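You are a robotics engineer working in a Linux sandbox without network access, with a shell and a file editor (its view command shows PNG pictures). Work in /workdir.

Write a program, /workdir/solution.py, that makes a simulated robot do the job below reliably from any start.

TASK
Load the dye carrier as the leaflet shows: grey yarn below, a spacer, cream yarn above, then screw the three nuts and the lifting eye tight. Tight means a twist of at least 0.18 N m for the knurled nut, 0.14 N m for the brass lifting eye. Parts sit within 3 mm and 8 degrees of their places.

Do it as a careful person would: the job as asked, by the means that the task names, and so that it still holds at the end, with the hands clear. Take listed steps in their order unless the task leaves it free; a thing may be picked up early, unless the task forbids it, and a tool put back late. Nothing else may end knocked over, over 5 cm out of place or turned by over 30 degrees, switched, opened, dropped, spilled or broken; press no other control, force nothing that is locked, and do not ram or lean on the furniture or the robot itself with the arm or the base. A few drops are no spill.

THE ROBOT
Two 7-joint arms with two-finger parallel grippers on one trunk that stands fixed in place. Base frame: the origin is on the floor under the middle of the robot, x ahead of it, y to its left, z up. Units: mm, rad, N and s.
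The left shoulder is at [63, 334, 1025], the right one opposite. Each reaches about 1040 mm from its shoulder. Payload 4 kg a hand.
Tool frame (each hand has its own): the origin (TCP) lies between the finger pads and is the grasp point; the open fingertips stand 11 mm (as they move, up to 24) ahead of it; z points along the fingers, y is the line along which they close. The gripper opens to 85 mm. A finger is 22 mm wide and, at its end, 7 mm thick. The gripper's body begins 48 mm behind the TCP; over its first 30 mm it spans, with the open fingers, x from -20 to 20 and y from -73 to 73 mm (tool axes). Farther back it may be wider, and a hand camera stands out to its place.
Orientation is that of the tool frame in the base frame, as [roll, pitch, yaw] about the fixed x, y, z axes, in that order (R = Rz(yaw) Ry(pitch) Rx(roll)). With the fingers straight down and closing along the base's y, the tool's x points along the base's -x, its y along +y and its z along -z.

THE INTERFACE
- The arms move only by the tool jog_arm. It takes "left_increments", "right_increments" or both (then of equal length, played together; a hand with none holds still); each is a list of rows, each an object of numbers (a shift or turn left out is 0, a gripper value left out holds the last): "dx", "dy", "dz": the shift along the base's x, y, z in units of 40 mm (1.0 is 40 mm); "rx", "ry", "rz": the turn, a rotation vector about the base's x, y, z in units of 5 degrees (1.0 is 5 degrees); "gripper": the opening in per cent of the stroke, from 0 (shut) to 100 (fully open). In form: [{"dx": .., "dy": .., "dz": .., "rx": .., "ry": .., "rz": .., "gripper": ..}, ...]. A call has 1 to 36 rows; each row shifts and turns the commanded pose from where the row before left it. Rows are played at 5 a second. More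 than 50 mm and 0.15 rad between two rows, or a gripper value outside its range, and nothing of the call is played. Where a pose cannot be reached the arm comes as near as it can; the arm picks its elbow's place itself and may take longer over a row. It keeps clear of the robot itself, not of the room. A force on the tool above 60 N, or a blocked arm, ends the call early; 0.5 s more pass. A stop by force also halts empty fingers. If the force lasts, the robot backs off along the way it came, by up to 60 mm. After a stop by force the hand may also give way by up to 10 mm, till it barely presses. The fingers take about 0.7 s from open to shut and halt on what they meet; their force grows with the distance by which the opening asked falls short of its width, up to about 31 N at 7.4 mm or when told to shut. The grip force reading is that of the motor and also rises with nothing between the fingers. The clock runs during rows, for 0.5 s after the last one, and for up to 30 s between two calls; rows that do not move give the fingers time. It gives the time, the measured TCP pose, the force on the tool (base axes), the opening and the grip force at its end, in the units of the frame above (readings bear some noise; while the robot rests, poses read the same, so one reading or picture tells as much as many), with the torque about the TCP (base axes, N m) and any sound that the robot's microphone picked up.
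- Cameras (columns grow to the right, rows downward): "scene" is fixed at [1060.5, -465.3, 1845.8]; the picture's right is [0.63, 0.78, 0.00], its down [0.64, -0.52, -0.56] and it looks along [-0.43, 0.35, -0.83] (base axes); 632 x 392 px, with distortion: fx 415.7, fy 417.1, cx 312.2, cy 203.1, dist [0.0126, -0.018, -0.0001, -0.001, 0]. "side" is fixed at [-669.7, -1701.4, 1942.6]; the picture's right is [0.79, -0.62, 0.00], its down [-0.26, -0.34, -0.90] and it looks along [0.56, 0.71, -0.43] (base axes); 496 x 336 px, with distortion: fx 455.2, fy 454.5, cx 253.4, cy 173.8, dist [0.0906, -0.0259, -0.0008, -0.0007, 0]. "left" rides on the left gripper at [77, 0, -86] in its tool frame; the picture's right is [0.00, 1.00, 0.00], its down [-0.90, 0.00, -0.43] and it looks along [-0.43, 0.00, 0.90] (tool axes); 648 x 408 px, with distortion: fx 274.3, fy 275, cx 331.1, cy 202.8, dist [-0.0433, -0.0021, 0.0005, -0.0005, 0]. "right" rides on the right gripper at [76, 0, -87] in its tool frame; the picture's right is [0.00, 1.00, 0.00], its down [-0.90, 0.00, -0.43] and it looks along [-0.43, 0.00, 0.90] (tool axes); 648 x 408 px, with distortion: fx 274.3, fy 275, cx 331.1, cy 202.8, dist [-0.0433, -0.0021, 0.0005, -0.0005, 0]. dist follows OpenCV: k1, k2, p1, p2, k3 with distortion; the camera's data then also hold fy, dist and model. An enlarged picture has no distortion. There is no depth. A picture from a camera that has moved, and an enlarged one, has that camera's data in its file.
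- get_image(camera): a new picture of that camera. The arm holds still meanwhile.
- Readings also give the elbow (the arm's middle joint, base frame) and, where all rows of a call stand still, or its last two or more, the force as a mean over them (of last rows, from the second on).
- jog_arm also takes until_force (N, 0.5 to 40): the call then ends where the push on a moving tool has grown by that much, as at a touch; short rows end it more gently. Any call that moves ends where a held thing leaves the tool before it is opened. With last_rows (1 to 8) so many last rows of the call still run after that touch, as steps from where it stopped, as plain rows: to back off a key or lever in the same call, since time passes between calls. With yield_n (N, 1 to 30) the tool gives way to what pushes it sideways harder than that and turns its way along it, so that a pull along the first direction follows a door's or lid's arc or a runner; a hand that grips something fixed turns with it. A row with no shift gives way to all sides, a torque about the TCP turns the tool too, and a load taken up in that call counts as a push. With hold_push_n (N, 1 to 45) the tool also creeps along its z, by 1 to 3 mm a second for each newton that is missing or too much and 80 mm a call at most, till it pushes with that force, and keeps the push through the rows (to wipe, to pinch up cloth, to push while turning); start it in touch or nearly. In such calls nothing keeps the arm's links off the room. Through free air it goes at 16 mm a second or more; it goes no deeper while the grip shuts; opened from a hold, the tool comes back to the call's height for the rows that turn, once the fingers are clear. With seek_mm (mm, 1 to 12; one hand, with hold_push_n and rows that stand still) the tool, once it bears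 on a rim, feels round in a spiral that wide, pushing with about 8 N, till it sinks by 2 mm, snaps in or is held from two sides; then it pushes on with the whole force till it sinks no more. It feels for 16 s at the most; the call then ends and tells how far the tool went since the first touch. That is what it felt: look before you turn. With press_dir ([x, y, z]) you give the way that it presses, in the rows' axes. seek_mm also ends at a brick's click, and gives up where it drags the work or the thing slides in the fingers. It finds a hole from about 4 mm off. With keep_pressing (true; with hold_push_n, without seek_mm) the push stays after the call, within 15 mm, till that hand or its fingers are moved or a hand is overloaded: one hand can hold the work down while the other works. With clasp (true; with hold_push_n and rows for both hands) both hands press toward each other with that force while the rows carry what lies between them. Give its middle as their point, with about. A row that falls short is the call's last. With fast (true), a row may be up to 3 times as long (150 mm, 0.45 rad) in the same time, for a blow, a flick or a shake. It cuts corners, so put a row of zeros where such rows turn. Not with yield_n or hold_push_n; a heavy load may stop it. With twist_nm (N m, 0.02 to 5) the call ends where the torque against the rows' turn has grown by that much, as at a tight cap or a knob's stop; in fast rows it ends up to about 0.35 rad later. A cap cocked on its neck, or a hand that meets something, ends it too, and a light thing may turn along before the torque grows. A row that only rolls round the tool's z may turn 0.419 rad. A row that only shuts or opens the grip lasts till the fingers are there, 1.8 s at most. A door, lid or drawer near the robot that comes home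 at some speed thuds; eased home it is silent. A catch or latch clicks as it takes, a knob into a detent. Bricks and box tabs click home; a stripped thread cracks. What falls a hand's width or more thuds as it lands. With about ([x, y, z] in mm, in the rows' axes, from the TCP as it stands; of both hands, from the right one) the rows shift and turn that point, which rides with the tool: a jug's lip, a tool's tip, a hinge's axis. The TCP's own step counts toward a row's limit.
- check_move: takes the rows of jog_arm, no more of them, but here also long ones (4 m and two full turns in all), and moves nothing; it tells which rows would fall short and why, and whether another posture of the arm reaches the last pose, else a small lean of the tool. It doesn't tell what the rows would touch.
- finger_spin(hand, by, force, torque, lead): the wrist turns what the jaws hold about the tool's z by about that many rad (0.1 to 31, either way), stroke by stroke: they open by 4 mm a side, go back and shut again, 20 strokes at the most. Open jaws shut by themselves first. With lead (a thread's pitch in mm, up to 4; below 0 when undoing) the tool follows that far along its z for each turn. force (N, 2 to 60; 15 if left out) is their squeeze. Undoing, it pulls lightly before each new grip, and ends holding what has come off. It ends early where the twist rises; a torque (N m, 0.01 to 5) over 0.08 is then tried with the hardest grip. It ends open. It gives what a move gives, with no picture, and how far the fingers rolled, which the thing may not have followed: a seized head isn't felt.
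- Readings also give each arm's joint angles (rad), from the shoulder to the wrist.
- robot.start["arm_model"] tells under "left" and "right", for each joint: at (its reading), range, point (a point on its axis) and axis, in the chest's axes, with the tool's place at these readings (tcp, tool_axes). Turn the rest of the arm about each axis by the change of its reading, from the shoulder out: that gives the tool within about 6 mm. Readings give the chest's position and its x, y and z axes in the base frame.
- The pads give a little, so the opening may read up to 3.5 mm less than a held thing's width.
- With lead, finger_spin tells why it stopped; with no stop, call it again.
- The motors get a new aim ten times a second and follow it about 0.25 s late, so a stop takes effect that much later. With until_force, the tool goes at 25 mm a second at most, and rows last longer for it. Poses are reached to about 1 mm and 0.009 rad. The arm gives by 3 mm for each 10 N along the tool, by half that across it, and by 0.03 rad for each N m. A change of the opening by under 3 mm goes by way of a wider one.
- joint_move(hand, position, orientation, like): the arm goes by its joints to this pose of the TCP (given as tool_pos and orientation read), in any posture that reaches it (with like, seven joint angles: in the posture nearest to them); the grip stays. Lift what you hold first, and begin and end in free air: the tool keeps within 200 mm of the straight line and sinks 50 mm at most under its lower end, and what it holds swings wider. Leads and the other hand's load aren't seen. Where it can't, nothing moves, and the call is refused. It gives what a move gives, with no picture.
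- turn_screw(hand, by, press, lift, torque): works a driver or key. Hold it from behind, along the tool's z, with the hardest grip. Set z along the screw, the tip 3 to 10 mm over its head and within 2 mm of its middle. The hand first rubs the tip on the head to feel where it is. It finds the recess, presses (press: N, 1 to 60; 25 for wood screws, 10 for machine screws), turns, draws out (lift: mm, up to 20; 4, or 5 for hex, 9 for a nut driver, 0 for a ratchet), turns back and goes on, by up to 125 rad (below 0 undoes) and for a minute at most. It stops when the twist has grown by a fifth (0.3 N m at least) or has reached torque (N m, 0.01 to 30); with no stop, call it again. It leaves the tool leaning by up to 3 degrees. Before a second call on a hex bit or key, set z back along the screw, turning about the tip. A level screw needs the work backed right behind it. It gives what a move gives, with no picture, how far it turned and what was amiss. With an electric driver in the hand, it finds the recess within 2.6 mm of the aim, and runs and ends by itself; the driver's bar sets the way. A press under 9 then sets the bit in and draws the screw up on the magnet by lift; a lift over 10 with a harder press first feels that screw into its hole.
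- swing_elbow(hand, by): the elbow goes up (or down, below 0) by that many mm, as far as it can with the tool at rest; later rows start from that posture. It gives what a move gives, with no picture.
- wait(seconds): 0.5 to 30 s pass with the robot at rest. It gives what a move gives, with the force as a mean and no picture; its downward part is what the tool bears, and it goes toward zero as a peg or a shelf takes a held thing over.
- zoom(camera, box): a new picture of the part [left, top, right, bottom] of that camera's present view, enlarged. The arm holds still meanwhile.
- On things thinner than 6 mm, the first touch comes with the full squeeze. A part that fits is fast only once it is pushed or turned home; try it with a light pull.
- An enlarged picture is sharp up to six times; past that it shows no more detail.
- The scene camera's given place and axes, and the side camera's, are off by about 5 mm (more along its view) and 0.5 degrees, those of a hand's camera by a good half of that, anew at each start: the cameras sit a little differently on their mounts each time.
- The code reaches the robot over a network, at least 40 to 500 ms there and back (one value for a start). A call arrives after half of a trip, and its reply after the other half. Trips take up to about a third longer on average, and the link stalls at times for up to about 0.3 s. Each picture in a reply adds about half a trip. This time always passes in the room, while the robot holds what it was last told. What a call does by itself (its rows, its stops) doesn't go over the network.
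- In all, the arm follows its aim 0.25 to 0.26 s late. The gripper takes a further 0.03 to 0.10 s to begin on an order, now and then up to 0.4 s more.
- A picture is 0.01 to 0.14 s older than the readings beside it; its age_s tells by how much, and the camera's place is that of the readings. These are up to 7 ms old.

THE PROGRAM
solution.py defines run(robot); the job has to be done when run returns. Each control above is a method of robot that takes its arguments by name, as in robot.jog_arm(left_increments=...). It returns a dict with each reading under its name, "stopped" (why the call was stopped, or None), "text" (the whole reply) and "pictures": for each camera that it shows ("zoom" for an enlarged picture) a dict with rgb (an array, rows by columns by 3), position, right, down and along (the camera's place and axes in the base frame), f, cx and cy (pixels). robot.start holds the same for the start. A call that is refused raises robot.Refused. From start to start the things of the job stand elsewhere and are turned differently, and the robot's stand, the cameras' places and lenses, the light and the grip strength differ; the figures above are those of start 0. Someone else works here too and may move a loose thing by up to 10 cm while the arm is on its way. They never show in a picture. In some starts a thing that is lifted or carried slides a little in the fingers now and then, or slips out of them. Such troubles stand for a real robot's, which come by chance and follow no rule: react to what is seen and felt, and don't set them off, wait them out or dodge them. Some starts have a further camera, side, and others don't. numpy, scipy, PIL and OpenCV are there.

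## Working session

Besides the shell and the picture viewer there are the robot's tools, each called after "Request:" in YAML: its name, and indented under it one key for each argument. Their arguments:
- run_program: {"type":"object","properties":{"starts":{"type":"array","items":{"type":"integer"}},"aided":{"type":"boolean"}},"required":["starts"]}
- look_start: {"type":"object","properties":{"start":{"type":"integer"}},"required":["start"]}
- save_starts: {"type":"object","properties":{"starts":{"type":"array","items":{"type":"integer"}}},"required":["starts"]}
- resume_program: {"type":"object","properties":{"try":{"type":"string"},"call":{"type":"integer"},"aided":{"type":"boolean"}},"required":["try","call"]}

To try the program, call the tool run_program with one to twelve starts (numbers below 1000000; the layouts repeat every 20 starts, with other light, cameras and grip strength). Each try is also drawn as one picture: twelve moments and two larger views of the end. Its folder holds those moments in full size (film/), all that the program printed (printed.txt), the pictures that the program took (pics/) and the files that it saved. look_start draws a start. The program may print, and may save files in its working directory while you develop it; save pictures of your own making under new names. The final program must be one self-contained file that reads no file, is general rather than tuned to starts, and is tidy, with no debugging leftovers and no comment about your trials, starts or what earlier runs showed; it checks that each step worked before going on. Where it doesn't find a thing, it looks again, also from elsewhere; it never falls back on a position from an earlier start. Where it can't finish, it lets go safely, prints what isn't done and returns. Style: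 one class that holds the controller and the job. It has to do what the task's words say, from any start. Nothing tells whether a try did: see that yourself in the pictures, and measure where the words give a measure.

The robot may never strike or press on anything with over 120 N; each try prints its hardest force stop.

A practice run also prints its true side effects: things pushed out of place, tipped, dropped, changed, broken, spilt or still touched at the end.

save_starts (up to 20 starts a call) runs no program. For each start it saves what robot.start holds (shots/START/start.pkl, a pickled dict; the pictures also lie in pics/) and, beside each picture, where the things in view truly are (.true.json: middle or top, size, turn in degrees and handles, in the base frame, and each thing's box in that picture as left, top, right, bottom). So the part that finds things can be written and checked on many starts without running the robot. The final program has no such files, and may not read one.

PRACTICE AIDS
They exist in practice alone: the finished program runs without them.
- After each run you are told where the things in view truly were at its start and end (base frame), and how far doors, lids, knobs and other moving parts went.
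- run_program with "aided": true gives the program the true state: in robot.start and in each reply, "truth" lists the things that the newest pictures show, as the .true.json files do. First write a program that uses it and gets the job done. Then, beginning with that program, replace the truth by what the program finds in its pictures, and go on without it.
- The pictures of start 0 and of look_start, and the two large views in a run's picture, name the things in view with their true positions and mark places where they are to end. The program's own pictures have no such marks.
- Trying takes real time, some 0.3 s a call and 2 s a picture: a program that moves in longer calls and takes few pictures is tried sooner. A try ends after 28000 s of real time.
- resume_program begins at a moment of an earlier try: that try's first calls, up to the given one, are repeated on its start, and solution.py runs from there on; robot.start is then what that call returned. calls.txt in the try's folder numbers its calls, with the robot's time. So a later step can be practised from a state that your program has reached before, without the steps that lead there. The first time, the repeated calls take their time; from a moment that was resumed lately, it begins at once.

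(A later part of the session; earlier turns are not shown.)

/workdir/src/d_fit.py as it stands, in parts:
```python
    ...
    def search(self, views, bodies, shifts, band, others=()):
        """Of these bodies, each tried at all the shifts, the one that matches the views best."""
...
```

Request:
run_program:
  starts: [32,33,34,35,36,37,38,39,29,31,25,48]
  aided: true

```text
start 32: the program ran to its end; ended at 1145 s after 668 calls; force stops 0; side effects: none; picture: runs/018_start32/film.png
truly, at the start (base frame, mm): grey yarn package middle [473.0, -183.0, 874.0], turned 175.0 degrees; cream yarn package middle [747.0, -217.0, 874.0], turned 80.0 degrees; orange spacer middle [685.0, 108.0, 856.0], turned 46.0 degrees; grey yarn package middle [465.0, -81.0, 874.0], turned -109.0 degrees; cream yarn package middle [601.0, -256.0, 874.0], turned -153.0 degrees; orange spacer middle [467.0, 147.0, 856.0], turned -130.0 degrees; grey yarn package middle [562.0, 137.0, 874.0], turned -75.0 degrees; cream yarn package middle [508.0, -260.0, 874.0], turned 152.0 degrees; orange spacer middle [566.0, 28.0, 856.0], turned 137.0 degrees; knurled nut middle [638.0, -540.0, 859.0], turned 25.0 degrees; knurled nut middle [635.0, -357.0, 859.0], turned -59.0 degrees; knurled nut middle [577.0, -453.0, 859.0], turned 75.0 degrees; brass lifting eye middle [500.0, 5.0, 875.0], turned 77.0 degrees; dye carrier middle [610.0, -120.0, 939.0], turned -90.0 degrees; yarn scale tare button middle [758.0, -461.0, 869.0], slid to -0.0 (shut 0.0, open 2.0)
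truly, at the end (base frame, mm): grey yarn package middle [585.0, -163.0, 898.0], turned -167.0 degrees; cream yarn package middle [659.0, -120.0, 958.0], turned 92.0 degrees; orange spacer middle [586.0, -77.0, 928.0], turned 29.0 degrees; grey yarn package middle [660.0, -120.0, 898.0], turned -120.0 degrees; cream yarn package middle [585.0, -76.0, 958.0], turned -141.0 degrees; orange spacer middle [660.0, -120.0, 928.0], turned -135.0 degrees; grey yarn package middle [585.0, -76.0, 898.0], turned -118.0 degrees; cream yarn package middle [584.0, -163.0, 958.0], turned 156.0 degrees; orange spacer middle [584.0, -162.0, 928.0], turned 122.0 degrees; knurled nut middle [585.0, -76.0, 991.0], turned 52.0 degrees; knurled nut middle [585.0, -163.0, 991.0], turned -56.0 degrees; knurled nut middle [660.0, -120.0, 991.0], turned 90.0 degrees; brass lifting eye middle [610.0, -120.0, 1041.0], turned 24.0 degrees; leaflet middle [563.0, 441.0, 983.0], turned -94.0 degrees
truly, parts that move: yarn scale tare button slides from 0 (shut) to 2 (open) mm: -0 at the start, -0 to -0 on the way, -0 at the end
Setback: the place of a part stays unsure.
The carrier is loaded and screwed tight.
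time 1144.5 cpu 40

start 33: the program ran to its end; ended at 1289 s after 613 calls; force stops 0; side effects: none; picture: runs/018_start33/film.png
truly, at the start (base frame, mm): grey yarn package middle [595.0, 348.0, 874.0], turned -77.0 degrees; cream yarn package middle [559.0, -126.0, 874.0], turned 86.0 degrees; orange spacer middle [473.0, 190.0, 856.0], turned -161.0 degrees; grey yarn package middle [642.0, 221.0, 874.0], turned -59.0 degrees; cream yarn package middle [478.0, 58.0, 874.0], turned -5.0 degrees; orange spacer middle [515.0, 273.0, 856.0], turned 82.0 degrees; grey yarn package middle [683.0, 299.0, 874.0], turned -177.0 degrees; cream yarn package middle [465.0, -157.0, 874.0], turned -121.0 degrees; orange spacer middle [810.0, 399.0, 856.0], turned 40.0 degrees; knurled nut middle [620.0, -212.0, 859.0], turned 26.0 degrees; knurled nut middle [541.0, -206.0, 859.0], turned -14.0 degrees; knurled nut middle [649.0, -300.0, 859.0], turned 121.0 degrees; brass lifting eye middle [546.0, 169.0, 875.0], turned -138.0 degrees; dye carrier middle [610.0, 30.0, 939.0], turned -90.0 degrees; leaflet middle [567.0, 632.0, 983.0], turned -89.0 degrees; yarn scale tare button middle [758.0, -311.0, 869.0], slid to -0.0 (shut 0.0, open 2.0)
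truly, at the end (base frame, mm): grey yarn package middle [586.0, 72.0, 898.0], turned -133.0 degrees; cream yarn package middle [584.0, -14.0, 958.0], turned 94.0 degrees; orange spacer middle [585.0, -13.0, 928.0], turned -134.0 degrees; grey yarn package middle [660.0, 30.0, 898.0], turned -70.0 degrees; cream yarn package middle [585.0, 73.0, 958.0], turned 1.0 degrees; orange spacer middle [661.0, 29.0, 928.0], turned 58.0 degrees; grey yarn package middle [584.0, -14.0, 898.0], turned -149.0 degrees; cream yarn package middle [661.0, 29.0, 958.0], turned -130.0 degrees; orange spacer middle [585.0, 73.0, 928.0], turned -8.0 degrees; knurled nut middle [585.0, 73.0, 991.0], turned 32.0 degrees; knurled nut middle [585.0, -14.0, 991.0], turned -7.0 degrees; knurled nut middle [660.0, 29.0, 991.0], turned 127.0 degrees; brass lifting eye middle [610.0, 29.0, 1041.0], turned -33.0 degrees; wad of wool waste middle [495.0, -555.0, 857.0], turned 10.0 degrees; leaflet middle [567.0, 632.0, 983.0], turned -89.0 degrees
truly, parts that move: yarn scale tare button slides from 0 (shut) to 2 (open) mm: -0 at the start, -0 to -0 on the way, -0 at the end
The carrier is loaded and screwed tight.
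time 1289.3 cpu 32

start 34: the program ran to its end; ended at 1414 s after 649 calls; force stops 0; side effects: none; picture: runs/018_start34/film.png
truly, at the start (base frame, mm): grey yarn package middle [552.0, -208.0, 874.0], turned 39.0 degrees; cream yarn package middle [650.0, -217.0, 874.0], turned 93.0 degrees; orange spacer middle [590.0, 91.0, 856.0], turned 2.0 degrees; grey yarn package middle [677.0, 196.0, 874.0], turned -97.0 degrees; cream yarn package middle [551.0, -512.0, 874.0], turned 51.0 degrees; orange spacer middle [543.0, 214.0, 856.0], turned -83.0 degrees; grey yarn package middle [658.0, 102.0, 874.0], turned -165.0 degrees; cream yarn package middle [493.0, -319.0, 874.0], turned -89.0 degrees; orange spacer middle [731.0, 106.0, 856.0], turned -97.0 degrees; knurled nut middle [490.0, 101.0, 859.0], turned -165.0 degrees; knurled nut middle [572.0, -298.0, 859.0], turned -162.0 degrees; knurled nut middle [755.0, -163.0, 859.0], turned -176.0 degrees; brass lifting eye middle [472.0, -8.0, 875.0], turned -124.0 degrees; dye carrier middle [610.0, -70.0, 939.0], turned -90.0 degrees
truly, at the end (base frame, mm): grey yarn package middle [659.0, -70.0, 898.0], turned 47.0 degrees; cream yarn package middle [660.0, -70.0, 958.0], turned 104.0 degrees; orange spacer middle [660.0, -70.0, 928.0], turned -13.0 degrees; grey yarn package middle [585.0, -27.0, 898.0], turned -121.0 degrees; cream yarn package middle [584.0, -112.0, 958.0], turned 93.0 degrees; orange spacer middle [585.0, -26.0, 928.0], turned -109.0 degrees; grey yarn package middle [584.0, -113.0, 898.0], turned -134.0 degrees; cream yarn package middle [585.0, -26.0, 958.0], turned -110.0 degrees; orange spacer middle [584.0, -113.0, 928.0], turned -64.0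 degrees; knurled nut middle [586.0, -26.0, 991.0], turned 172.0 degrees; knurled nut middle [585.0, -113.0, 991.0], turned -150.0 degrees; knurled nut middle [660.0, -70.0, 991.0], turned 173.0 degrees; brass lifting eye middle [610.0, -70.0, 1041.0], turned -153.0 degrees; leaflet middle [561.0, 531.0, 983.0], turned -90.0 degrees
truly, parts that move: yarn scale tare button slides from 0 (shut) to 2 (open) mm: -0 at the start, -0 to -0 on the way, -0 at the end
The carrier is loaded and screwed tight.
time 1414.0 cpu 31

start 35: the program ran to its end; ended at 1115 s after 609 calls; force stops 0; side effects: none; picture: runs/018_start35/film.png
truly, at the start (base frame, mm): grey yarn package middle [521.0, 243.0, 874.0], turned -116.0 degrees; cream yarn package middle [413.0, -345.0, 874.0], turned -33.0 degrees; orange spacer middle [702.0, -83.0, 856.0], turned 72.0 degrees; grey yarn package middle [682.0, 374.0, 874.0], turned -106.0 degrees; cream yarn package middle [541.0, -293.0, 874.0], turned 89.0 degrees; orange spacer middle [419.0, 83.0, 856.0], turned -82.0 degrees; grey yarn package middle [639.0, 119.0, 874.0], turned 94.0 degrees; cream yarn package middle [425.0, -106.0, 874.0], turned 154.0 degrees; orange spacer middle [667.0, 230.0, 856.0], turned -13.0 degrees; knurled nut middle [528.0, 163.0, 859.0], turned -137.0 degrees; knurled nut middle [602.0, -212.0, 859.0], turned -4.0 degrees; knurled nut middle [529.0, -193.0, 859.0], turned -75.0 degrees; brass lifting eye middle [540.0, -385.0, 875.0], turned -75.0 degrees; dye carrier middle [560.0, -20.0, 939.0], turned -90.0 degrees; leaflet middle [524.0, 560.0, 983.0], turned -89.0 degrees; yarn scale tare button middle [708.0, -361.0, 869.0], slid to -0.0 (shut 0.0, open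 2.0)
truly, at the end (base frame, mm): grey yarn package middle [534.0, -64.0, 898.0], turned -146.0 degrees; cream yarn package middle [534.0, -63.0, 958.0], turned -2.0 degrees; orange spacer middle [534.0, -63.0, 928.0], turned 76.0 degrees; grey yarn package middle [610.0, -20.0, 898.0], turned -142.0 degrees; cream yarn package middle [535.0, 24.0, 958.0], turned 160.0 degrees; orange spacer middle [610.0, -21.0, 928.0], turned -77.0 degrees; grey yarn package middle [536.0, 24.0, 898.0], turned 70.0 degrees; cream yarn package middle [610.0, -19.0, 958.0], turned 152.0 degrees; orange spacer middle [535.0, 24.0, 928.0], turned -44.0 degrees; knurled nut middle [535.0, 24.0, 991.0], turned -163.0 degrees; knurled nut middle [610.0, -20.0, 991.0], turned -10.0 degrees; knurled nut middle [535.0, -63.0, 991.0], turned -80.0 degrees; brass lifting eye middle [560.0, -20.0, 1041.0], turned 45.0 degrees; leaflet middle [524.0, 560.0, 983.0], turned -89.0 degrees; wad of wool waste middle [445.0, -605.0, 857.0], turned 10.0 degrees
truly, parts that move: yarn scale tare button slides from 0 (shut) to 2 (open) mm: -0 at the start, -0 to -0 on the way, -0 at the end
The carrier is loaded and screwed tight.
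time 1114.8 cpu 29

start 36: the program ran to its end; ended at 2003 s after 1576 calls; force stops 0; side effects: none; picture: runs/018_start36/film.png
truly, at the start (base frame, mm): grey yarn package middle [400.0, 283.0, 874.0], turned 55.0 degrees; cream yarn package middle [528.0, -132.0, 874.0], turned -101.0 degrees; orange spacer middle [497.0, 184.0, 856.0], turned 13.0 degrees; grey yarn package middle [655.0, 359.0, 874.0], turned 137.0 degrees; cream yarn package middle [468.0, -238.0, 874.0], turned -13.0 degrees; orange spacer middle [536.0, 381.0, 856.0], turned 3.0 degrees; grey yarn package middle [580.0, 266.0, 874.0], turned 175.0 degrees; cream yarn package middle [604.0, -318.0, 874.0], turned 167.0 degrees; orange spacer middle [671.0, 198.0, 856.0], turned -126.0 degrees; knurled nut middle [506.0, -332.0, 859.0], turned 84.0 degrees; knurled nut middle [411.0, -30.0, 859.0], turned -117.0 degrees; knurled nut middle [615.0, -239.0, 859.0], turned -19.0 degrees; brass lifting eye middle [414.0, -105.0, 875.0], turned 135.0 degrees; dye carrier middle [560.0, 30.0, 939.0], turned -90.0 degrees
truly, at the end (base frame, mm): grey yarn package middle [609.0, 27.0, 898.0], turned 31.0 degrees; cream yarn package middle [610.0, 28.0, 958.0], turned -99.0 degrees; orange spacer middle [537.0, 75.0, 928.0], turned 4.0 degrees; grey yarn package middle [533.0, -13.0, 898.0], turned 105.0 degrees; cream yarn package middle [532.0, -13.0, 958.0], turned 7.0 degrees; orange spacer middle [533.0, -12.0, 928.0], turned -47.0 degrees; grey yarn package middle [537.0, 74.0, 898.0], turned 160.0 degrees; cream yarn package middle [537.0, 74.0, 958.0], turned 153.0 degrees; orange spacer middle [610.0, 27.0, 928.0], turned -148.0 degrees; knurled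 nut middle [533.0, -12.0, 991.0], turned 95.0 degrees; knurled nut middle [610.0, 27.0, 991.0], turned -126.0 degrees; knurled nut middle [615.0, -239.0, 859.0], turned -19.0 degrees; brass lifting eye middle [414.0, -105.0, 875.0], turned 135.0 degrees; wad of wool waste middle [445.0, -555.0, 857.0], turned 10.0 degrees; leaflet middle [505.0, 638.0, 983.0], turned -89.0 degrees; wad of wool waste middle [500.0, -585.0, 857.0], turned -40.0 degrees
truly, parts that move: yarn scale tare button slides from 0 (shut) to 2 (open) mm: -0 at the start, -0 to -0 on the way, -0 at the end
Setback: the nut did not come tight on its seat.
Setback: the nut did not come tight on its seat.
CAP ['screw the nut on spindle 1 tight', 'put the nut on spindle 2', 'screw the nut on spindle 2 tight', 'put the lifting eye on the post', 'screw the lifting eye on the post tight']
time 2002.5 cpu 35

start 37: the program ran to its end; ended at 1137 s after 639 calls; force stops 0; side effects: none; picture: runs/018_start37/film.png
truly, at the start (base frame, mm): grey yarn package middle [636.0, 30.0, 874.0], turned 179.0 degrees; cream yarn package middle [646.0, -397.0, 874.0], turned -97.0 degrees; orange spacer middle [556.0, 18.0, 856.0], turned 155.0 degrees; grey yarn package middle [717.0, 81.0, 874.0], turned 24.0 degrees; cream yarn package middle [562.0, -399.0, 874.0], turned 163.0 degrees; orange spacer middle [464.0, 1.0, 856.0], turned -112.0 degrees; grey yarn package middle [613.0, 106.0, 874.0], turned -151.0 degrees; cream yarn package middle [648.0, -279.0, 874.0], turned 41.0 degrees; orange spacer middle [480.0, 102.0, 856.0], turned 135.0 degrees; knurled nut middle [485.0, -352.0, 859.0], turned -178.0 degrees; knurled nut middle [471.0, -457.0, 859.0], turned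 -40.0 degrees; knurled nut middle [647.0, -503.0, 859.0], turned -158.0 degrees; brass lifting eye middle [546.0, -319.0, 875.0], turned -77.0 degrees; dye carrier middle [610.0, -120.0, 939.0], turned -90.0 degrees; leaflet middle [567.0, 452.0, 983.0], turned -96.0 degrees; navy yarn ball middle [806.0, 26.0, 873.0], turned -173.0 degrees
truly, at the end (base frame, mm): grey yarn package middle [660.0, -121.0, 898.0], turned 165.0 degrees; cream yarn package middle [585.0, -77.0, 958.0], turned -105.0 degrees; orange spacer middle [585.0, -163.0, 928.0], turned 119.0 degrees; grey yarn package middle [584.0, -163.0, 898.0], turned 13.0 degrees; cream yarn package middle [659.0, -121.0, 958.0], turned -172.0 degrees; orange spacer middle [660.0, -121.0, 928.0], turned -133.0 degrees; grey yarn package middle [586.0, -77.0, 898.0], turned -158.0 degrees; cream yarn package middle [584.0, -164.0, 958.0], turned 54.0 degrees; orange spacer middle [585.0, -77.0, 928.0], turned 124.0 degrees; knurled nut middle [585.0, -77.0, 991.0], turned -163.0 degrees; knurled nut middle [584.0, -163.0, 991.0], turned -23.0 degrees; knurled nut middle [660.0, -121.0, 991.0], turned -139.0 degrees; brass lifting eye middle [610.0, -120.0, 1041.0], turned 28.0 degrees; leaflet middle [567.0, 452.0, 983.0], turned -96.0 degrees
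truly, parts that move: yarn scale tare button slides from 0 (shut) to 2 (open) mm: -0 at the start, -0 to -0 on the way, -0 at the end; lint roller drum turns from 0 (shut) to 360 (open) degrees: -0 at the start, -0 to -0 on the way, -0 at the end
The carrier is loaded and screwed tight.
time 1136.6 cpu 27

start 38: the program ran to its end; ended at 1606 s after 933 calls; force stops 0; side effects: none; picture: runs/018_start38/film.png
truly, at the start (base frame, mm): grey yarn package middle [770.0, -64.0, 874.0], turned -35.0 degrees; cream yarn package middle [562.0, -405.0, 874.0], turned -74.0 degrees; orange spacer middle [648.0, -152.0, 856.0], turned 130.0 degrees; grey yarn package middle [587.0, 286.0, 874.0], turned 86.0 degrees; cream yarn package middle [475.0, -178.0, 874.0], turned -74.0 degrees; orange spacer middle [466.0, 222.0, 856.0], turned -88.0 degrees; grey yarn package middle [716.0, 147.0, 874.0], turned 49.0 degrees; cream yarn package middle [679.0, -246.0, 874.0], turned -73.0 degrees; orange spacer middle [740.0, 339.0, 856.0], turned 169.0 degrees; knurled nut middle [547.0, 146.0, 859.0], turned 123.0 degrees; knurled nut middle [476.0, 97.0, 859.0], turned -162.0 degrees; knurled nut middle [485.0, -407.0, 859.0], turned -70.0 degrees; brass lifting eye middle [573.0, -295.0, 875.0], turned 36.0 degrees; dye carrier middle [610.0, -20.0, 939.0], turned -90.0 degrees; leaflet middle [561.0, 563.0, 983.0], turned -89.0 degrees
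truly, at the end (base frame, mm): grey yarn package middle [584.0, -64.0, 898.0], turned -20.0 degrees; cream yarn package middle [585.0, -64.0, 958.0], turned -41.0 degrees; orange spacer middle [584.0, -63.0, 928.0], turned 177.0 degrees; grey yarn package middle [586.0, 23.0, 898.0], turned 11.0 degrees; cream yarn package middle [585.0, 23.0, 958.0], turned -102.0 degrees; orange spacer middle [586.0, 23.0, 928.0], turned -109.0 degrees; grey yarn package middle [661.0, -22.0, 898.0], turned 53.0 degrees; cream yarn package middle [659.0, -21.0, 958.0], turned -65.0 degrees; orange spacer middle [660.0, -21.0, 928.0], turned 131.0 degrees; knurled nut middle [586.0, 24.0, 991.0], turned 101.0 degrees; knurled nut middle [660.0, -21.0, 991.0], turned 175.0 degrees; knurled nut middle [584.0, -63.0, 991.0], turned -62.0 degrees; brass lifting eye middle [610.0, -20.0, 1041.0], turned 36.0 degrees; leaflet middle [561.0, 563.0, 983.0], turned -89.0 degrees; wad of wool waste middle [495.0, -605.0, 857.0], turned 10.0 degrees
truly, parts that move: yarn scale tare button slides from 0 (shut) to 2 (open) mm: -0 at the start, -0 to -0 on the way, -0 at the end
The carrier is loaded and screwed tight.
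time 1606.0 cpu 28

start 39: the program ran to its end; ended at 1386 s after 722 calls; force stops 0; side effects: none; picture: runs/018_start39/film.png
truly, at the start (base frame, mm): grey yarn package middle [785.0, 233.0, 874.0], turned -105.0 degrees; cream yarn package middle [722.0, -157.0, 874.0], turned 80.0 degrees; orange spacer middle [516.0, -108.0, 856.0], turned 39.0 degrees; grey yarn package middle [647.0, 145.0, 874.0], turned -49.0 degrees; cream yarn package middle [693.0, -342.0, 874.0], turned 176.0 degrees; orange spacer middle [737.0, 120.0, 856.0], turned 153.0 degrees; grey yarn package middle [522.0, 216.0, 874.0], turned 157.0 degrees; cream yarn package middle [528.0, -238.0, 874.0], turned 118.0 degrees; orange spacer middle [676.0, 263.0, 856.0], turned -177.0 degrees; knurled nut middle [523.0, 66.0, 859.0], turned 156.0 degrees; knurled nut middle [606.0, -436.0, 859.0], turned -1.0 degrees; knurled nut middle [516.0, -354.0, 859.0], turned 28.0 degrees; brass lifting eye middle [544.0, 138.0, 875.0], turned 51.0 degrees; dye carrier middle [660.0, -20.0, 939.0], turned -90.0 degrees; leaflet middle [615.0, 555.0, 983.0], turned -88.0 degrees
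truly, at the end (base frame, mm): grey yarn package middle [634.0, -63.0, 898.0], turned -101.0 degrees; cream yarn package middle [710.0, -21.0, 958.0], turned 86.0 degrees; orange spacer middle [710.0, -20.0, 928.0], turned 25.0 degrees; grey yarn package middle [635.0, 23.0, 898.0], turned -61.0 degrees; cream yarn package middle [636.0, 24.0, 958.0], turned 169.0 degrees; orange spacer middle [635.0, 24.0, 928.0], turned 136.0 degrees; grey yarn package middle [709.0, -20.0, 898.0], turned 120.0 degrees; cream yarn package middle [634.0, -63.0, 958.0], turned 129.0 degrees; orange spacer middle [634.0, -64.0, 928.0], turned 151.0 degrees; knurled nut middle [635.0, 23.0, 991.0], turned 167.0 degrees; knurled nut middle [710.0, -21.0, 991.0], turned 24.0 degrees; knurled nut middle [634.0, -63.0, 991.0], turned 31.0 degrees; brass lifting eye middle [660.0, -20.0, 1041.0], turned -39.0 degrees; leaflet middle [615.0, 555.0, 983.0], turned -88.0 degrees
truly, parts that move: yarn scale tare button slides from 0 (shut) to 2 (open) mm: -0 at the start, -0 to -0 on the way, -0 at the end
Setback: the spacer did not come up with the hand.
Setback: the lifting eye did not come tight on its seat.
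The carrier is loaded and screwed tight.
time 1386.2 cpu 43

start 29: the program ran to its end; ended at 1889 s after 1058 calls; force stops 0; side effects: none; picture: runs/018_start29/film.png
truly, at the start (base frame, mm): grey yarn package middle [521.0, 14.0, 874.0], turned 175.0 degrees; cream yarn package middle [484.0, -474.0, 874.0], turned -102.0 degrees; orange spacer middle [771.0, -134.0, 856.0], turned 59.0 degrees; grey yarn package middle [607.0, 64.0, 874.0], turned 85.0 degrees; cream yarn package middle [753.0, -241.0, 874.0], turned -20.0 degrees; orange spacer middle [489.0, 92.0, 856.0], turned -12.0 degrees; grey yarn package middle [691.0, 191.0, 874.0], turned -178.0 degrees; cream yarn package middle [635.0, -448.0, 874.0], turned -18.0 degrees; orange spacer middle [587.0, 190.0, 856.0], turned -54.0 degrees; knurled nut middle [641.0, -559.0, 859.0], turned -33.0 degrees; knurled nut middle [625.0, -274.0, 859.0], turned -23.0 degrees; knurled nut middle [488.0, -317.0, 859.0], turned -68.0 degrees; brass lifting eye middle [494.0, -202.0, 875.0], turned 5.0 degrees; dye carrier middle [610.0, -120.0, 939.0], turned -90.0 degrees; leaflet middle [533.0, 449.0, 983.0], turned -90.0 degrees
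truly, at the end (base frame, mm): grey yarn package middle [660.0, -121.0, 898.0], turned 154.0 degrees; cream yarn package middle [583.0, -162.0, 958.0], turned -68.0 degrees; orange spacer middle [584.0, -162.0, 928.0], turned 82.0 degrees; grey yarn package middle [586.0, -77.0, 898.0], turned 81.0 degrees; cream yarn package middle [661.0, -121.0, 958.0], turned -11.0 degrees; orange spacer middle [660.0, -122.0, 928.0], turned -38.0 degrees; grey yarn package middle [585.0, -162.0, 898.0], turned 170.0 degrees; cream yarn package middle [586.0, -76.0, 958.0], turned -23.0 degrees; orange spacer middle [587.0, -76.0, 928.0], turned 117.0 degrees; knurled nut middle [660.0, -122.0, 991.0], turned -18.0 degrees; knurled nut middle [584.0, -162.0, 991.0], turned -24.0 degrees; knurled nut middle [586.0, -76.0, 991.0], turned -58.0 degrees; brass lifting eye middle [610.0, -120.0, 1041.0], turned 46.0 degrees; leaflet middle [533.0, 449.0, 983.0], turned -90.0 degrees
truly, parts that move: yarn scale tare button slides from 0 (shut) to 2 (open) mm: -0 at the start, -0 to -0 on the way, -0 at the end
Setback: the spacer did not come up with the hand.
The carrier is loaded and screwed tight.
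time 1889.2 cpu 35

start 31: the program ran to its end; ended at 1765 s after 1007 calls; force stops 0; side effects: none; picture: runs/018_start31/film.png
truly, at the start (base frame, mm): grey yarn package middle [743.0, 216.0, 874.0], turned 44.0 degrees; cream yarn package middle [787.0, -98.0, 874.0], turned 75.0 degrees; orange spacer middle [672.0, 312.0, 856.0], turned 30.0 degrees; grey yarn package middle [520.0, 192.0, 874.0], turned 175.0 degrees; cream yarn package middle [665.0, -186.0, 874.0], turned -96.0 degrees; orange spacer middle [515.0, 74.0, 856.0], turned -18.0 degrees; grey yarn package middle [534.0, 295.0, 874.0], turned 40.0 degrees; cream yarn package middle [644.0, -366.0, 874.0], turned 155.0 degrees; orange spacer middle [633.0, 228.0, 856.0], turned 135.0 degrees; knurled nut middle [645.0, -109.0, 859.0], turned 147.0 degrees; knurled nut middle [538.0, -286.0, 859.0], turned 23.0 degrees; knurled nut middle [530.0, -182.0, 859.0], turned 47.0 degrees; brass lifting eye middle [549.0, -85.0, 875.0], turned -88.0 degrees; dye carrier middle [660.0, 30.0, 939.0], turned -90.0 degrees
truly, at the end (base frame, mm): grey yarn package middle [636.0, 73.0, 898.0], turned 24.0 degrees; cream yarn package middle [636.0, 75.0, 958.0], turned 50.0 degrees; orange spacer middle [710.0, 28.0, 928.0], turned 33.0 degrees; grey yarn package middle [633.0, -13.0, 898.0], turned -122.0 degrees; cream yarn package middle [633.0, -13.0, 958.0], turned -83.0 degrees; orange spacer middle [634.0, -13.0, 928.0], turned -34.0 degrees; grey yarn package middle [710.0, 28.0, 898.0], turned 39.0 degrees; cream yarn package middle [710.0, 29.0, 958.0], turned 176.0 degrees; orange spacer middle [636.0, 74.0, 928.0], turned 115.0 degrees; knurled nut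 middle [710.0, 28.0, 991.0], turned 130.0 degrees; knurled nut middle [633.0, -13.0, 991.0], turned 34.0 degrees; knurled nut middle [636.0, 74.0, 991.0], turned 41.0 degrees; brass lifting eye middle [660.0, 30.0, 1041.0], turned -156.0 degrees; leaflet middle [590.0, 620.0, 983.0], turned -89.0 degrees; wad of wool waste middle [545.0, -555.0, 857.0], turned 10.0 degrees
truly, parts that move: yarn scale tare button slides from 0 (shut) to 2 (open) mm: -0 at the start, -0 to -0 on the way, -0 at the end
Setback: the spacer did not come up with the hand.
The carrier is loaded and screwed tight.
time 1765.2 cpu 38

start 25: the program ran to its end; ended at 1994 s after 1103 calls; force stops 0; side effects: none; picture: runs/018_start25/film.png
truly, at the start (base frame, mm): grey yarn package middle [767.0, 351.0, 874.0], turned -94.0 degrees; cream yarn package middle [768.0, -125.0, 874.0], turned -91.0 degrees; orange spacer middle [599.0, 205.0, 856.0], turned 167.0 degrees; grey yarn package middle [491.0, 266.0, 874.0], turned 148.0 degrees; cream yarn package middle [527.0, -215.0, 874.0], turned 97.0 degrees; orange spacer middle [697.0, 117.0, 856.0], turned 179.0 degrees; grey yarn package middle [686.0, 202.0, 874.0], turned 119.0 degrees; cream yarn package middle [606.0, -274.0, 874.0], turned -109.0 degrees; orange spacer middle [450.0, 83.0, 856.0], turned -109.0 degrees; knurled nut middle [524.0, 143.0, 859.0], turned -160.0 degrees; knurled nut middle [448.0, -223.0, 859.0], turned -139.0 degrees; knurled nut middle [548.0, -370.0, 859.0], turned -16.0 degrees; brass lifting eye middle [470.0, -43.0, 875.0], turned 53.0 degrees; dye carrier middle [610.0, -20.0, 939.0], turned -90.0 degrees; leaflet middle [559.0, 569.0, 983.0], turned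 -87.0 degrees
truly, at the end (base frame, mm): grey yarn package middle [584.0, -63.0, 898.0], turned -125.0 degrees; cream yarn package middle [660.0, -22.0, 958.0], turned -92.0 degrees; orange spacer middle [587.0, 24.0, 928.0], turned 152.0 degrees; grey yarn package middle [660.0, -22.0, 898.0], turned 140.0 degrees; cream yarn package middle [583.0, -63.0, 958.0], turned 108.0 degrees; orange spacer middle [660.0, -22.0, 928.0], turned -160.0 degrees; grey yarn package middle [586.0, 24.0, 898.0], turned 98.0 degrees; cream yarn package middle [586.0, 24.0, 958.0], turned -124.0 degrees; orange spacer middle [584.0, -63.0, 928.0], turned -130.0 degrees; knurled nut middle [587.0, 24.0, 991.0], turned 159.0 degrees; knurled nut middle [584.0, -63.0, 991.0], turned -148.0 degrees; knurled nut middle [660.0, -22.0, 991.0], turned 7.0 degrees; brass lifting eye middle [610.0, -21.0, 1041.0], turned 22.0 degrees; leaflet middle [559.0, 569.0, 983.0], turned -87.0 degrees
truly, parts that move: yarn scale tare button slides from 0 (shut) to 2 (open) mm: -0 at the start, -0 to -0 on the way, -0 at the end
Setback: the nut did not come up with the hand.
The carrier is loaded and screwed tight.
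time 1994.2 cpu 37

start 48: the program ran to its end; ended at 1345 s after 667 calls; force stops 0; side effects: none; picture: runs/018_start48/film.png
truly, at the start (base frame, mm): grey yarn package middle [549.0, 111.0, 874.0], turned 124.0 degrees; cream yarn package middle [585.0, -361.0, 874.0], turned -121.0 degrees; orange spacer middle [442.0, 17.0, 856.0], turned -14.0 degrees; grey yarn package middle [463.0, 150.0, 874.0], turned 35.0 degrees; cream yarn package middle [595.0, -487.0, 874.0], turned 89.0 degrees; orange spacer middle [661.0, 81.0, 856.0], turned -118.0 degrees; grey yarn package middle [723.0, 261.0, 874.0], turned -174.0 degrees; cream yarn package middle [449.0, -376.0, 874.0], turned 171.0 degrees; orange spacer middle [678.0, 7.0, 856.0], turned -76.0 degrees; knurled nut middle [498.0, -264.0, 859.0], turned 116.0 degrees; knurled nut middle [412.0, -215.0, 859.0], turned 87.0 degrees; knurled nut middle [434.0, -48.0, 859.0], turned -10.0 degrees; brass lifting eye middle [779.0, -198.0, 875.0], turned 98.0 degrees; dye carrier middle [560.0, -120.0, 939.0], turned -90.0 degrees; leaflet middle [506.0, 481.0, 983.0], turned -87.0 degrees
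truly, at the end (base frame, mm): grey yarn package middle [609.0, -120.0, 898.0], turned -158.0 degrees; cream yarn package middle [609.0, -119.0, 958.0], turned -98.0 degrees; orange spacer middle [609.0, -120.0, 928.0], turned -39.0 degrees; grey yarn package middle [534.0, -76.0, 898.0], turned -12.0 degrees; cream yarn package middle [534.0, -76.0, 958.0], turned 92.0 degrees; orange spacer middle [535.0, -77.0, 928.0], turned -146.0 degrees; grey yarn package middle [534.0, -162.0, 898.0], turned 167.0 degrees; cream yarn package middle [534.0, -162.0, 958.0], turned -164.0 degrees; orange spacer middle [534.0, -163.0, 928.0], turned -87.0 degrees; knurled nut middle [534.0, -163.0, 991.0], turned 98.0 degrees; knurled nut middle [535.0, -76.0, 991.0], turned 101.0 degrees; knurled nut middle [609.0, -120.0, 991.0], turned -44.0 degrees; brass lifting eye middle [559.0, -120.0, 1041.0], turned 177.0 degrees; leaflet middle [506.0, 481.0, 983.0], turned -87.0 degrees
truly, parts that move: yarn scale tare button slides from 0 (shut) to 2 (open) mm: -0 at the start, -0 to -0 on the way, -0 at the end
Setback: the spacer did not come up with the hand.
The carrier is loaded and screwed tight.
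time 1344.5 cpu 37
```

```bash
cd /workdir; cat > t_tw.py <<'E'
import sys,re,glob,numpy as np
for d in sorted(glob.glob(f'runs/{sys.argv[1]}_*')):
    if len(sys.argv)>2 and d.split('start')[1] not in sys.argv[2:]: continue
    L=open(d+'/log.txt').read().splitlines(); o=''; n=0
    for l in L:
        if ' screw ' in l:
            m=re.search(r"kind='(\w+)', hand='(\w+)', tilt=(\d+)",l); o=f"{d.split('start')[1]} {m[1]} t{m[3]}"; n=0; seg=[]; segs=[]
        if ' turn ' in l:
            y=l.split()[2]; op=l.split(']')[3].split()[:2]
            if 'torque grew' in l: seg=[]; segs.append(seg)
        if ' twist ' in l: seg.append([float(x) for x in re.findall(r'\[(.*?)\]',l)[0].split()]); g=op[1]
        if 'screwed' in l:
            print(o,'grip',g,l.split()[-1],' | '.join(f"n{len(s)} last3 {np.mean(s[-3:],0).round(2)} max {np.mean(s,1).max():.2f}" for s in segs[:2] if s),f'segs {len(segs)}')
E
python3 t_tw.py 018 | sed 's/0\./\./g'
```

```text
25 nut t0 grip 26.6 True n6 last3 [.26 .21 .18] max .25 segs 1
25 nut t0 grip 26.6 True n22 last3 [-.11 -.11 -.14] max .24 | n20 last3 [.12 .1  .06] max .24 segs 5
25 nut t15 grip 25.6 True n18 last3 [.08 .06 .06] max .23 | n20 last3 [.15 .06 .15] max .33 segs 2
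25 eye t8 grip 26.7 True n4 last3 [.22 .19 .19] max .23 segs 1
29 nut t0 grip 23.3 True n9 last3 [.26 .3  .18] max .28 segs 1
29 nut t0 grip 23.7 True n19 last3 [.18 .14 .15] max .22 | n10 last3 [.24 .25 .24] max .29 segs 2
29 nut t0 grip 21.8 True n22 last3 [-.07 -.06 -.06] max .24 | n22 last3 [.23 .19 .15] max .23 segs 5
29 eye t0 grip 23.6 True n3 last3 [.1  .08 .11] max .26 segs 1
31 nut t8 grip 25.6 True n10 last3 [.31 .21 .2 ] max .25 segs 1
31 nut t0 grip 26.0 True n8 last3 [.25 .26 .22] max .26 segs 1
31 nut t22 grip 23.9 True n6 last3 [.11 .07 .07] max .14 | n22 last3 [ .02 -.08 -.01] max .25 segs 5
31 eye t29 grip 25.3 True n2 last3 [.46 .53 .48] max .53 segs 1
32 nut t0 grip 31.4 True n9 last3 [.31 .25 .18] max .31 segs 1
32 nut t0 grip 3.6 True n10 last3 [.32 .27 .19] max .30 segs 1
32 nut t0 grip 31.0 True n10 last3 [.33 .27 .2 ] max .34 segs 1
32 eye t0 grip 31.6 True n3 last3 [.09 .09 .08] max .23 segs 1
33 nut t0 grip 32.2 True n7 last3 [.26 .24 .18] max .28 segs 1
33 nut t0 grip 32.3 True n9 last3 [.27 .19 .21] max .26 segs 1
33 nut t15 grip 32.7 True n5 last3 [.34 .19 .21] max .31 segs 1
33 eye t8 grip 33.0 True n3 last3 [.05 .1  .11] max .23 segs 1
34 nut t0 grip 31.4 True n14 last3 [.21 .27 .2 ] max .28 segs 1
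34 nut t0 grip 38.3 True n9 last3 [.3  .23 .19] max .27 segs 1
34 nut t8 grip 37.4 True n9 last3 [.26 .29 .22] max .33 segs 1
34 eye t0 grip 38.4 True n3 last3 [.07 .09 .12] max .23 segs 1
35 nut t0 grip 34.4 True n9 last3 [.34 .18 .25] max .40 segs 1
35 nut t0 grip 34.7 True n9 last3 [.3  .23 .22] max .30 segs 1
35 nut t0 grip 35.1 True n7 last3 [.32 .28 .2 ] max .32 segs 1
35 eye t0 grip 35.7 True n3 last3 [.07 .07 .09] max .20 segs 1
36 nut t0 grip 2.7 True n23 last3 [-.02 -.02 -.03] max .19 | n19 last3 [.2  .17 .15] max .22 segs 5
36 nut t0 grip 18.1 False n20 last3 [.15 .14 .14] max .22 | n21 last3 [.22 .22 .16] max .22 segs 5
36 nut t0 grip 2.7 False n19 last3 [.2  .21 .16] max .23 | n19 last3 [.13 .11 .1 ] max .25 segs 5
37 nut t0 grip 27.0 True n19 last3 [.26 .25 .21] max .27 segs 1
37 nut t0 grip 28.8 True n8 last3 [.26 .32 .25] max .36 segs 1
37 nut t0 grip 29.1 True n7 last3 [.29 .24 .18] max .29 segs 1
37 eye t0 grip 29.8 True n3 last3 [.12 .09 .09] max .22 segs 1
38 nut t0 grip 23.3 True n19 last3 [.25 .17 .16] max .24 | n19 last3 [.18 .09 .09] max .27 segs 2
38 nut t0 grip 24.8 True n8 last3 [.27 .24 .21] max .28 segs 1
38 nut t15 grip 24.8 True n16 last3 [.11 .19 .07] max .25 | n18 last3 [.04 .03 .01] max .31 segs 3
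38 eye t8 grip 25.1 True n3 last3 [.08 .08 .08] max .22 segs 1
39 nut t0 grip 42.1 True n8 last3 [.31 .25 .17] max .33 segs 1
39 nut t8 grip 43.5 True n11 last3 [.29 .23 .31] max .34 segs 1
39 nut t22 grip 4.6 True n6 last3 [.23 .25 .24] max .27 segs 1
39 eye t29 grip 4.6 False  segs 0
39 eye t22 grip 43.5 True n3 last3 [.27 .3  .27] max .56 segs 1
48 nut t0 grip 29.6 True n6 last3 [.32 .19 .12] max .27 segs 1
48 nut t0 grip 3.3 True n10 last3 [.24 .26 .23] max .28 segs 1
48 nut t0 grip 26.2 True n16 last3 [.3  .27 .17] max .27 segs 1
48 eye t0 grip 3.6 True n3 last3 [.11 .09 .08] max .21 segs 1
```

```bash
cd /workdir; python3 - <<'E'
import re
for s,k in((36,1),(29,0),(39,3)):
    L=open(f'runs/018_start{s}/log.txt').read().splitlines(); o=''; c=-1
    for l in L:
        if ' screw ' in l: c+=1; o=''
        if ' turn ' in l:
            y=l.split()[2]; op=l.split(']')[3].split()[:2]; tq=re.findall(r'\[(.*?)\]',l)[2].split()[2]
            if 'torque grew' in l: o+='\n  STOP'
        if ' twist ' in l: o+=f" {y}/{op[0]}:{tq}|"+','.join(re.findall(r'\[(.*?)\]',l)[0].split())
        if 'screwed' in l and c==k: print(s,o.replace('0.','.')[:1500],l)
E
grep -B6 -A8 "SETBACK the lifting" runs/018_start39/log.txt | sed 's/array//; s/  */ /g' | cut -c1-170; grep -B14 "SETBACK" runs/018_start32/log.txt | sed 's/array//; s/  */ /g' | cut -c1-150
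```

```text
36 
  STOP 39.9/27.9:-.07|-.07,-.07,-.01 34.9/27.9:.06|.06,.05,.02 3.9/27.7:.07|-.,.02,-.01 26.1/27.1:.|-.04,-.06,-.07 21.1/26.4:-.04|-.04,-.08,-.1 16.1/25.2:-.02|.04,.02,-.04 11.3/25.2:.19|.17,.13,.07 8.9/25.2:.26|.19,.16,.15 7.4/26.1:.23|.09,.12,.14 4.9/26.1:.32|.16,.19,.19 3.4/26.1:.29|.19,.21,.14 1.9/26.1:.32|.3,.16,.12 .4/26.1:.28|.28,.21,.15 -1.1/26.2:.29|.25,.18,.18 -2.6/26.2:.34|.24,.24,.19 -4.1/27.0:.25|.21,.14,.17 -5.6/27.0:.24|.22,.17,.1 -7.2/27.1:.29|.19,.13,.13 -9.1/27.1:.23|.13,.16,.17 -1.8/27.1:.09|.12,.13,.11
  STOP 43.7/26.5:.15|.2,.17,.17 42.2/26.5:.3|.2,.16,.16 4.7/26.5:.3|.17,.12,.16 38.8/26.8:.24|.22,.11,.16 37.2/26.8:.24|.19,.21,.14 35.7/27.1:.27|.18,.15,.23 34.2/27.1:.24|.14,.13,.18 32.4/27.8:.19|.19,.19,.15 3.9/27.8:.21|.16,.03,.07 27.7/27.8:.18|.2,.12,.12 25.8/27.8:.18|.14,.09,.13 23.3/27.8:.17|.15,.09,.09 2.7/27.8:.1|.08,.05,.05 17.0/27.8:.07|.01,.03,.04 12.7/27.6:.03|-.05,-.,-.06 7.7/27.2:.01|-.02,-.03,-.07 2.7/26.4:-.03|-.08,-.12,-.09 -2.3/26.0:.26|.16,.13,.2 -3.9/26.0:.27|.23,.23,.19 -5.4/26.6:.17|.19,.19,.15 -6.9/26.6:.28|.23,.24,.14
  STOP 41.0/26.2:.05|.16,.15,.12 39.0/26.6:.22|.23,.13,.17 37.5/27.1:.21|.22,.21,.2 36.0/27.1:.24|.18,.19,.16 34.5/27.1:.2|.24,.19,.12 33.0/26.9:.24|.22,.12,.14 31.3/26.9:.24|.19,.19,.15 29.8/27.4:.26|.14,.13,.1 27.4/27.4:.15|.17,.14,.08 25.1/27.4:.16|.14,.1,.13 22.7/27.7:.14|.16,.12,.1 2.4/27.7:.09|.08,.07,.06 16.9/27.7:.07|.09,.06,.08 13.6/27.6:.07|.06,.04,-. 9.4/27.6:.03|.04,-.03,-.02 4.4/26.7:-.04|-.03,-.07,-.06 -.6 1446.1 screwed False
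29 
  STOP -64.4/25.7:.04|.02,.03,-.06 -69.3/25.7:.19|.12,.14,.09 -71.9/25.9:.13|.13,.08,.08 -74.8/25.9:.28|.22,.07,.13 -76.8/25.9:.27|.19,.25,.11 -78.3/25.9:.38|.1,.15,.21 -8.1/25.9:.36|.17,.28,.07 -81.6/25.9:.41|.29,.32,.23 -83.1/26.5:.39|.31,.3,.24 660.8 screwed True
39  1220.4 screwed False
1204.7 turn -65.3 [660. -20.2] [4. 0.1 2.9] [0.04 0.03 0.09] 33.4 43.7 
1209.5 turn 24.7 [660.1 -20.4] [-1. 0.7 1.9] [ 0. -0.01 0. ] 7.2 43.7 
1212.5 turn -65.3 [660. -20.4] [-0.8 2. 4.4] [0.06 0.04 0.02] 7.2 43.7 
1217.4 turn 24.7 [660. -20.3] [-2.7 1.3 -0.4] [-0.03 -0.01 0.04] 33.9 43.9 
1220.4 turn -65.3 [659.9 -20.4] [-2.5 1.9 0. ] [0.03 0.01 0.01] 33.9 44.3 
1220.4 screwed False
1222.4 SETBACK the lifting eye did not come tight on its seat
1259.1 find_carrier 0.4 [659.1 -20.26 850. ] -0.97
1259.1 screw namespace(cost=np.float64(53.02272727272727), kind='eye', hand='right', tilt=22, high=np.float64(82.35108298793574), low=np.float64(-27.64891701206426))
1266.0 carrier 0.37 [659.02 -20.24] -0.9
1266.0 seen_on eye 3 0.4 [ 0.14 -0.44 3.43] -246.62
1272.3 turn 23.4 [659.1 -20.4] [ 0.9 -2. 0.7] [0.01 0.01 0. ] 7.2 43.5 
1273.7 turn -7.6 [659.1 -20.3] [ 1.2 -1.9 0. ] [-0.01 0.02 0.03] 7.2 43.6 
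1277.5 turn 82.4 [659.6 -20.3] [4.2 0.6 0.2] [ 0.07 -0.13 0. ] 33.9 43.0 
1280.5 turn -7.6 [659.6 -20.3] [-0.8 -1.6 0.4] [ 0.01 0.03 -0.03] 33.9 43.2 
902.8 twist [0.45 0.33 0.25]
902.8 screwed True
905.5 carrier 0.33 [ 610.34 -119.2 ] -0.44
905.5 seen_on nut 0 0.45 [-0.38 -0.47 -0.56] 0.0
905.5 move ('eye', 'right', 3, ([498., 6., 879., 77., 0., 0.]))
911.3 sight eye 0.3 [497.51 7.49 875. ] [-0.32 1.93 0. ] 1.0 0.24
911.3 move ('eye', 'right', 3, ([498., 7., 879., 88., 0., 0.]))
914.5 sight eye 0.36 [500.27 7.5 875. ] [2.76 0.01 0. ] 1.0 -194.56
914.5 move ('eye', 'right', 3, ([500., 7., 879., 77., 0., 0.]))
917.7 sight eye 0.31 [497.61 7.55 875. ] [-2.67 0.05 0. ] 1.0 -1.13
917.7 move ('eye', 'right', 3, ([498., 8., 879., 88., 0., 0.]))
920.9 sight eye 0.37 [500.3 7.65 875. ] [2.7 0.1 0. ] 1.0 -194.66
920.9 move ('eye', 'right', 3, ([500., 8., 879., 77., 0., 0.]))
924.1 sight eye 0.31 [497.82 7.62 875. ] [-2.48 -0.03 0. ] 1.0 -1.21
924.1 SETBACK the place of a part stays unsure
```

```bash
cd /workdir; python3 - <<'E'
import re,glob,json,numpy as np
for d in sorted(glob.glob('runs/018_*')):
    L=open(d+'/log.txt').read().splitlines(); o=d[-2:]
    for l in L:
        if ' screw ' in l: kind=re.search(r"kind='(\w+)'",l)[1]; segs=[]
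        if ' turn ' in l:
            tq=float(re.findall(r'\[(.*?)\]',l)[2].split()[2])
            if 'torque grew' in l: segs.append([])
        if ' twist ' in l: segs[-1].append(tq)
        if 'screwed' in l and segs:
            w=1.35*(.18 if kind=='nut' else .14); r=[]
            for s in segs[:2]:
                m=np.convolve(np.r_[0,0,0,s],np.ones(4)/4,'valid'); k=np.flatnonzero(m>w)
                r.append(f"{k[0] if len(k) else '-'}/{len(s)-1}({m.max():.2f})")
            o+=f"  {kind[0]} "+','.join(r)
    print(o)
    P=[json.loads(l) for l in open(d+'/pics.jsonl')]
    for i,l in enumerate(L):
        if 'did not come up' in l:
            t=float(l.split()[0]); name=l.split()[3]; s=[x for x in L[:i] if ' sight ' in x][-1]
            pos=np.array([float(x) for x in re.findall(r'\[(.*?)\]',s)[0].split()])
            before={tuple(q['centre']) for p in P if t-120<p['t']<t for q in p['truth'] if name in q['name'] and q['centre'][2]<900}
            after={(tuple(q['centre']),q['tilt']) for p in P if t<p['t']<t+40 for q in p['truth'] if name in q['name'] and q['centre'][2]<900}
            print('     ',name,L[i-1].split()[1:],pos.round(),'new:',[a for a in after if a[0] not in before])
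E
grep -h STOP runs/018_*/log.txt | cut -c1-170
```

```text
25  n 4/5(0.36)  n 4/21(0.38),9/19(0.35)  n 3/17(0.31),3/19(0.35)  e -/3(0.12)
      nut ['picked', '44.6', '0.0'] [ 548. -369.  859.] new: [((587.0, -423.0, 859.0), 0)]
29  n 5/8(0.39)  n 11/18(0.29),9/9(0.32)  n 4/21(0.36),3/21(0.34)  e -/2(0.08)
      spacer ['picked', '54.0', '0.0'] [ 771. -134.  856.] new: [((713.0, -189.0, 856.0), 0)]
31  n 4/9(0.40)  n 4/7(0.37)  n -/5(0.22),3/21(0.36)  e 1/1(0.25)
      spacer ['picked', '54.3', '0.0'] [671. 312. 856.] new: [((616.0, 268.0, 856.0), 0)]
32  n 4/8(0.40)  n 4/9(0.39)  n 4/9(0.41)  e -/2(0.08)
33  n 4/6(0.36)  n 4/8(0.38)  n 4/4(0.37)  e -/2(0.07)
34  n 12/13(0.41)  n 5/8(0.40)  n 4/8(0.42)  e -/2(0.08)
35  n 4/8(0.40)  n 4/8(0.37)  n 3/6(0.43)  e -/2(0.06)
36  n 4/22(0.32),15/18(0.30)  n 9/19(0.31),3/20(0.27)  n 16/18(0.27),4/18(0.25)
37  n 11/18(0.44)  n 4/7(0.43)  n 3/6(0.41)  e -/2(0.07)
38  n 10/18(0.41),3/18(0.32)  n 4/7(0.36)  n 4/15(0.34),3/17(0.35)  e -/2(0.07)
39  n 4/7(0.36)  n 5/10(0.54)  n 4/5(0.32)  e 2/2(0.21)
      spacer ['picked', '53.9', '0.0'] [735. 120. 856.] new: [((777.0, 191.0, 856.0), 0)]
48  n 4/5(0.36)  n 4/9(0.40)  n 11/15(0.45)  e -/2(0.06)
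      spacer ['picked', '53.9', '0.0'] [660.  82. 856.] new: [((715.0, 149.0, 856.0), 0)]
```

```bash
cd /workdir; python3 t_err.py 018 | sed 's/cam [^ ]* foot [^ ]* //g'; grep -h " seen_on " runs/01[68]_*/log.txt | awk '{k=$3; v=$5; if(!(k in m)||v<m[k])m[k]=v; n[k]++; if(v<0.27)lo[k]=lo[k]" "v} END{for(k in m)print k,n[k],m[k],lo[k]}'; grep -h " sight " runs/01[68]_*/log.txt | awk '{k=$3; v=$4; n[k]++; if(v<0.36)lo[k]=lo[k]" "v} END{for(k in n)print "sight",k,n[k],lo[k]}'; grep -h " carrier " runs/01[68]_*/log.txt | awk '$2=="carrier"{n++; if($3<0.3)s=s" "$3} END{print n,s}'; grep -h " calibrate " runs/01[5-8]_*/log.txt | awk '{if($5<0.42)s=s" "$5} END{print "cal",s}'
```

```text
25 easel 0.39 err [-0.52  1.66] yaw -0 | rn n1 | ln n6 | rn n3 | re n1 |
29 easel 0.4 err [-4.41  2.48] yaw -0 | rn n1 | rn n1 | rn n1 | re n1 |
31 easel 0.61 err [-3.24 -2.12] yaw 0 | rn n1 | rn n2 | rn n1 | re n1 |
32 easel 0.46 err [-0.94 -0.75] yaw 1 | rn n1 | rn n1 | rn n1 | re n4 |
33 easel 0.48 err [-4.62 -0.14] yaw -0 | rn n1 | rn n1 | rn n2 | le n3 |
34 easel 0.52 err [-2.59  0.31] yaw -0 | rn n1 | ln n1 | rn n1 | re n1 |
35 easel 0.55 err [-1.17  4.4 ] yaw 0 | rn n1 | ln n1 | rn n3 | re n1 |
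36 easel 0.46 err [-3.94 -9.17] yaw -0 | rn n1 | ln n1 |
37 easel 0.5 err [-4.45  3.85] yaw 0 | rn n1 | rn n1 | rn n1 | re n1 |
38 easel 0.49 err [ 5.16 -1.15] yaw -0 | rn n1 | ln n1 | ln n1 | re n1 |
39 easel 0.41 err [ 4.01 -5.21] yaw 0 | rn n1 | ln n1 | rn n2 | le n1 |
48 easel 0.41 err [2.26 1.71] yaw 0 | rn n3 | rn n1 | rn n1 | re n1 |
spacer 72 0.34 
nut 213 0.4 
grey 72 0.15  0.22 0.26 0.22 0.15 0.23 0.25 0.18 0.25 0.26 0.17 0.22 0.26
cream 72 0.27 
eye 70 0.36 
sight spacer 78 
sight nut 73 
sight grey 72 
sight cream 72  0.33 0.35
sight eye 30  0.31 0.32 0.3 0.3 0.31 0.31 0.33
834  0.28 0.29 0.28 0.29 0.28 0.27 0.29
cal 
```

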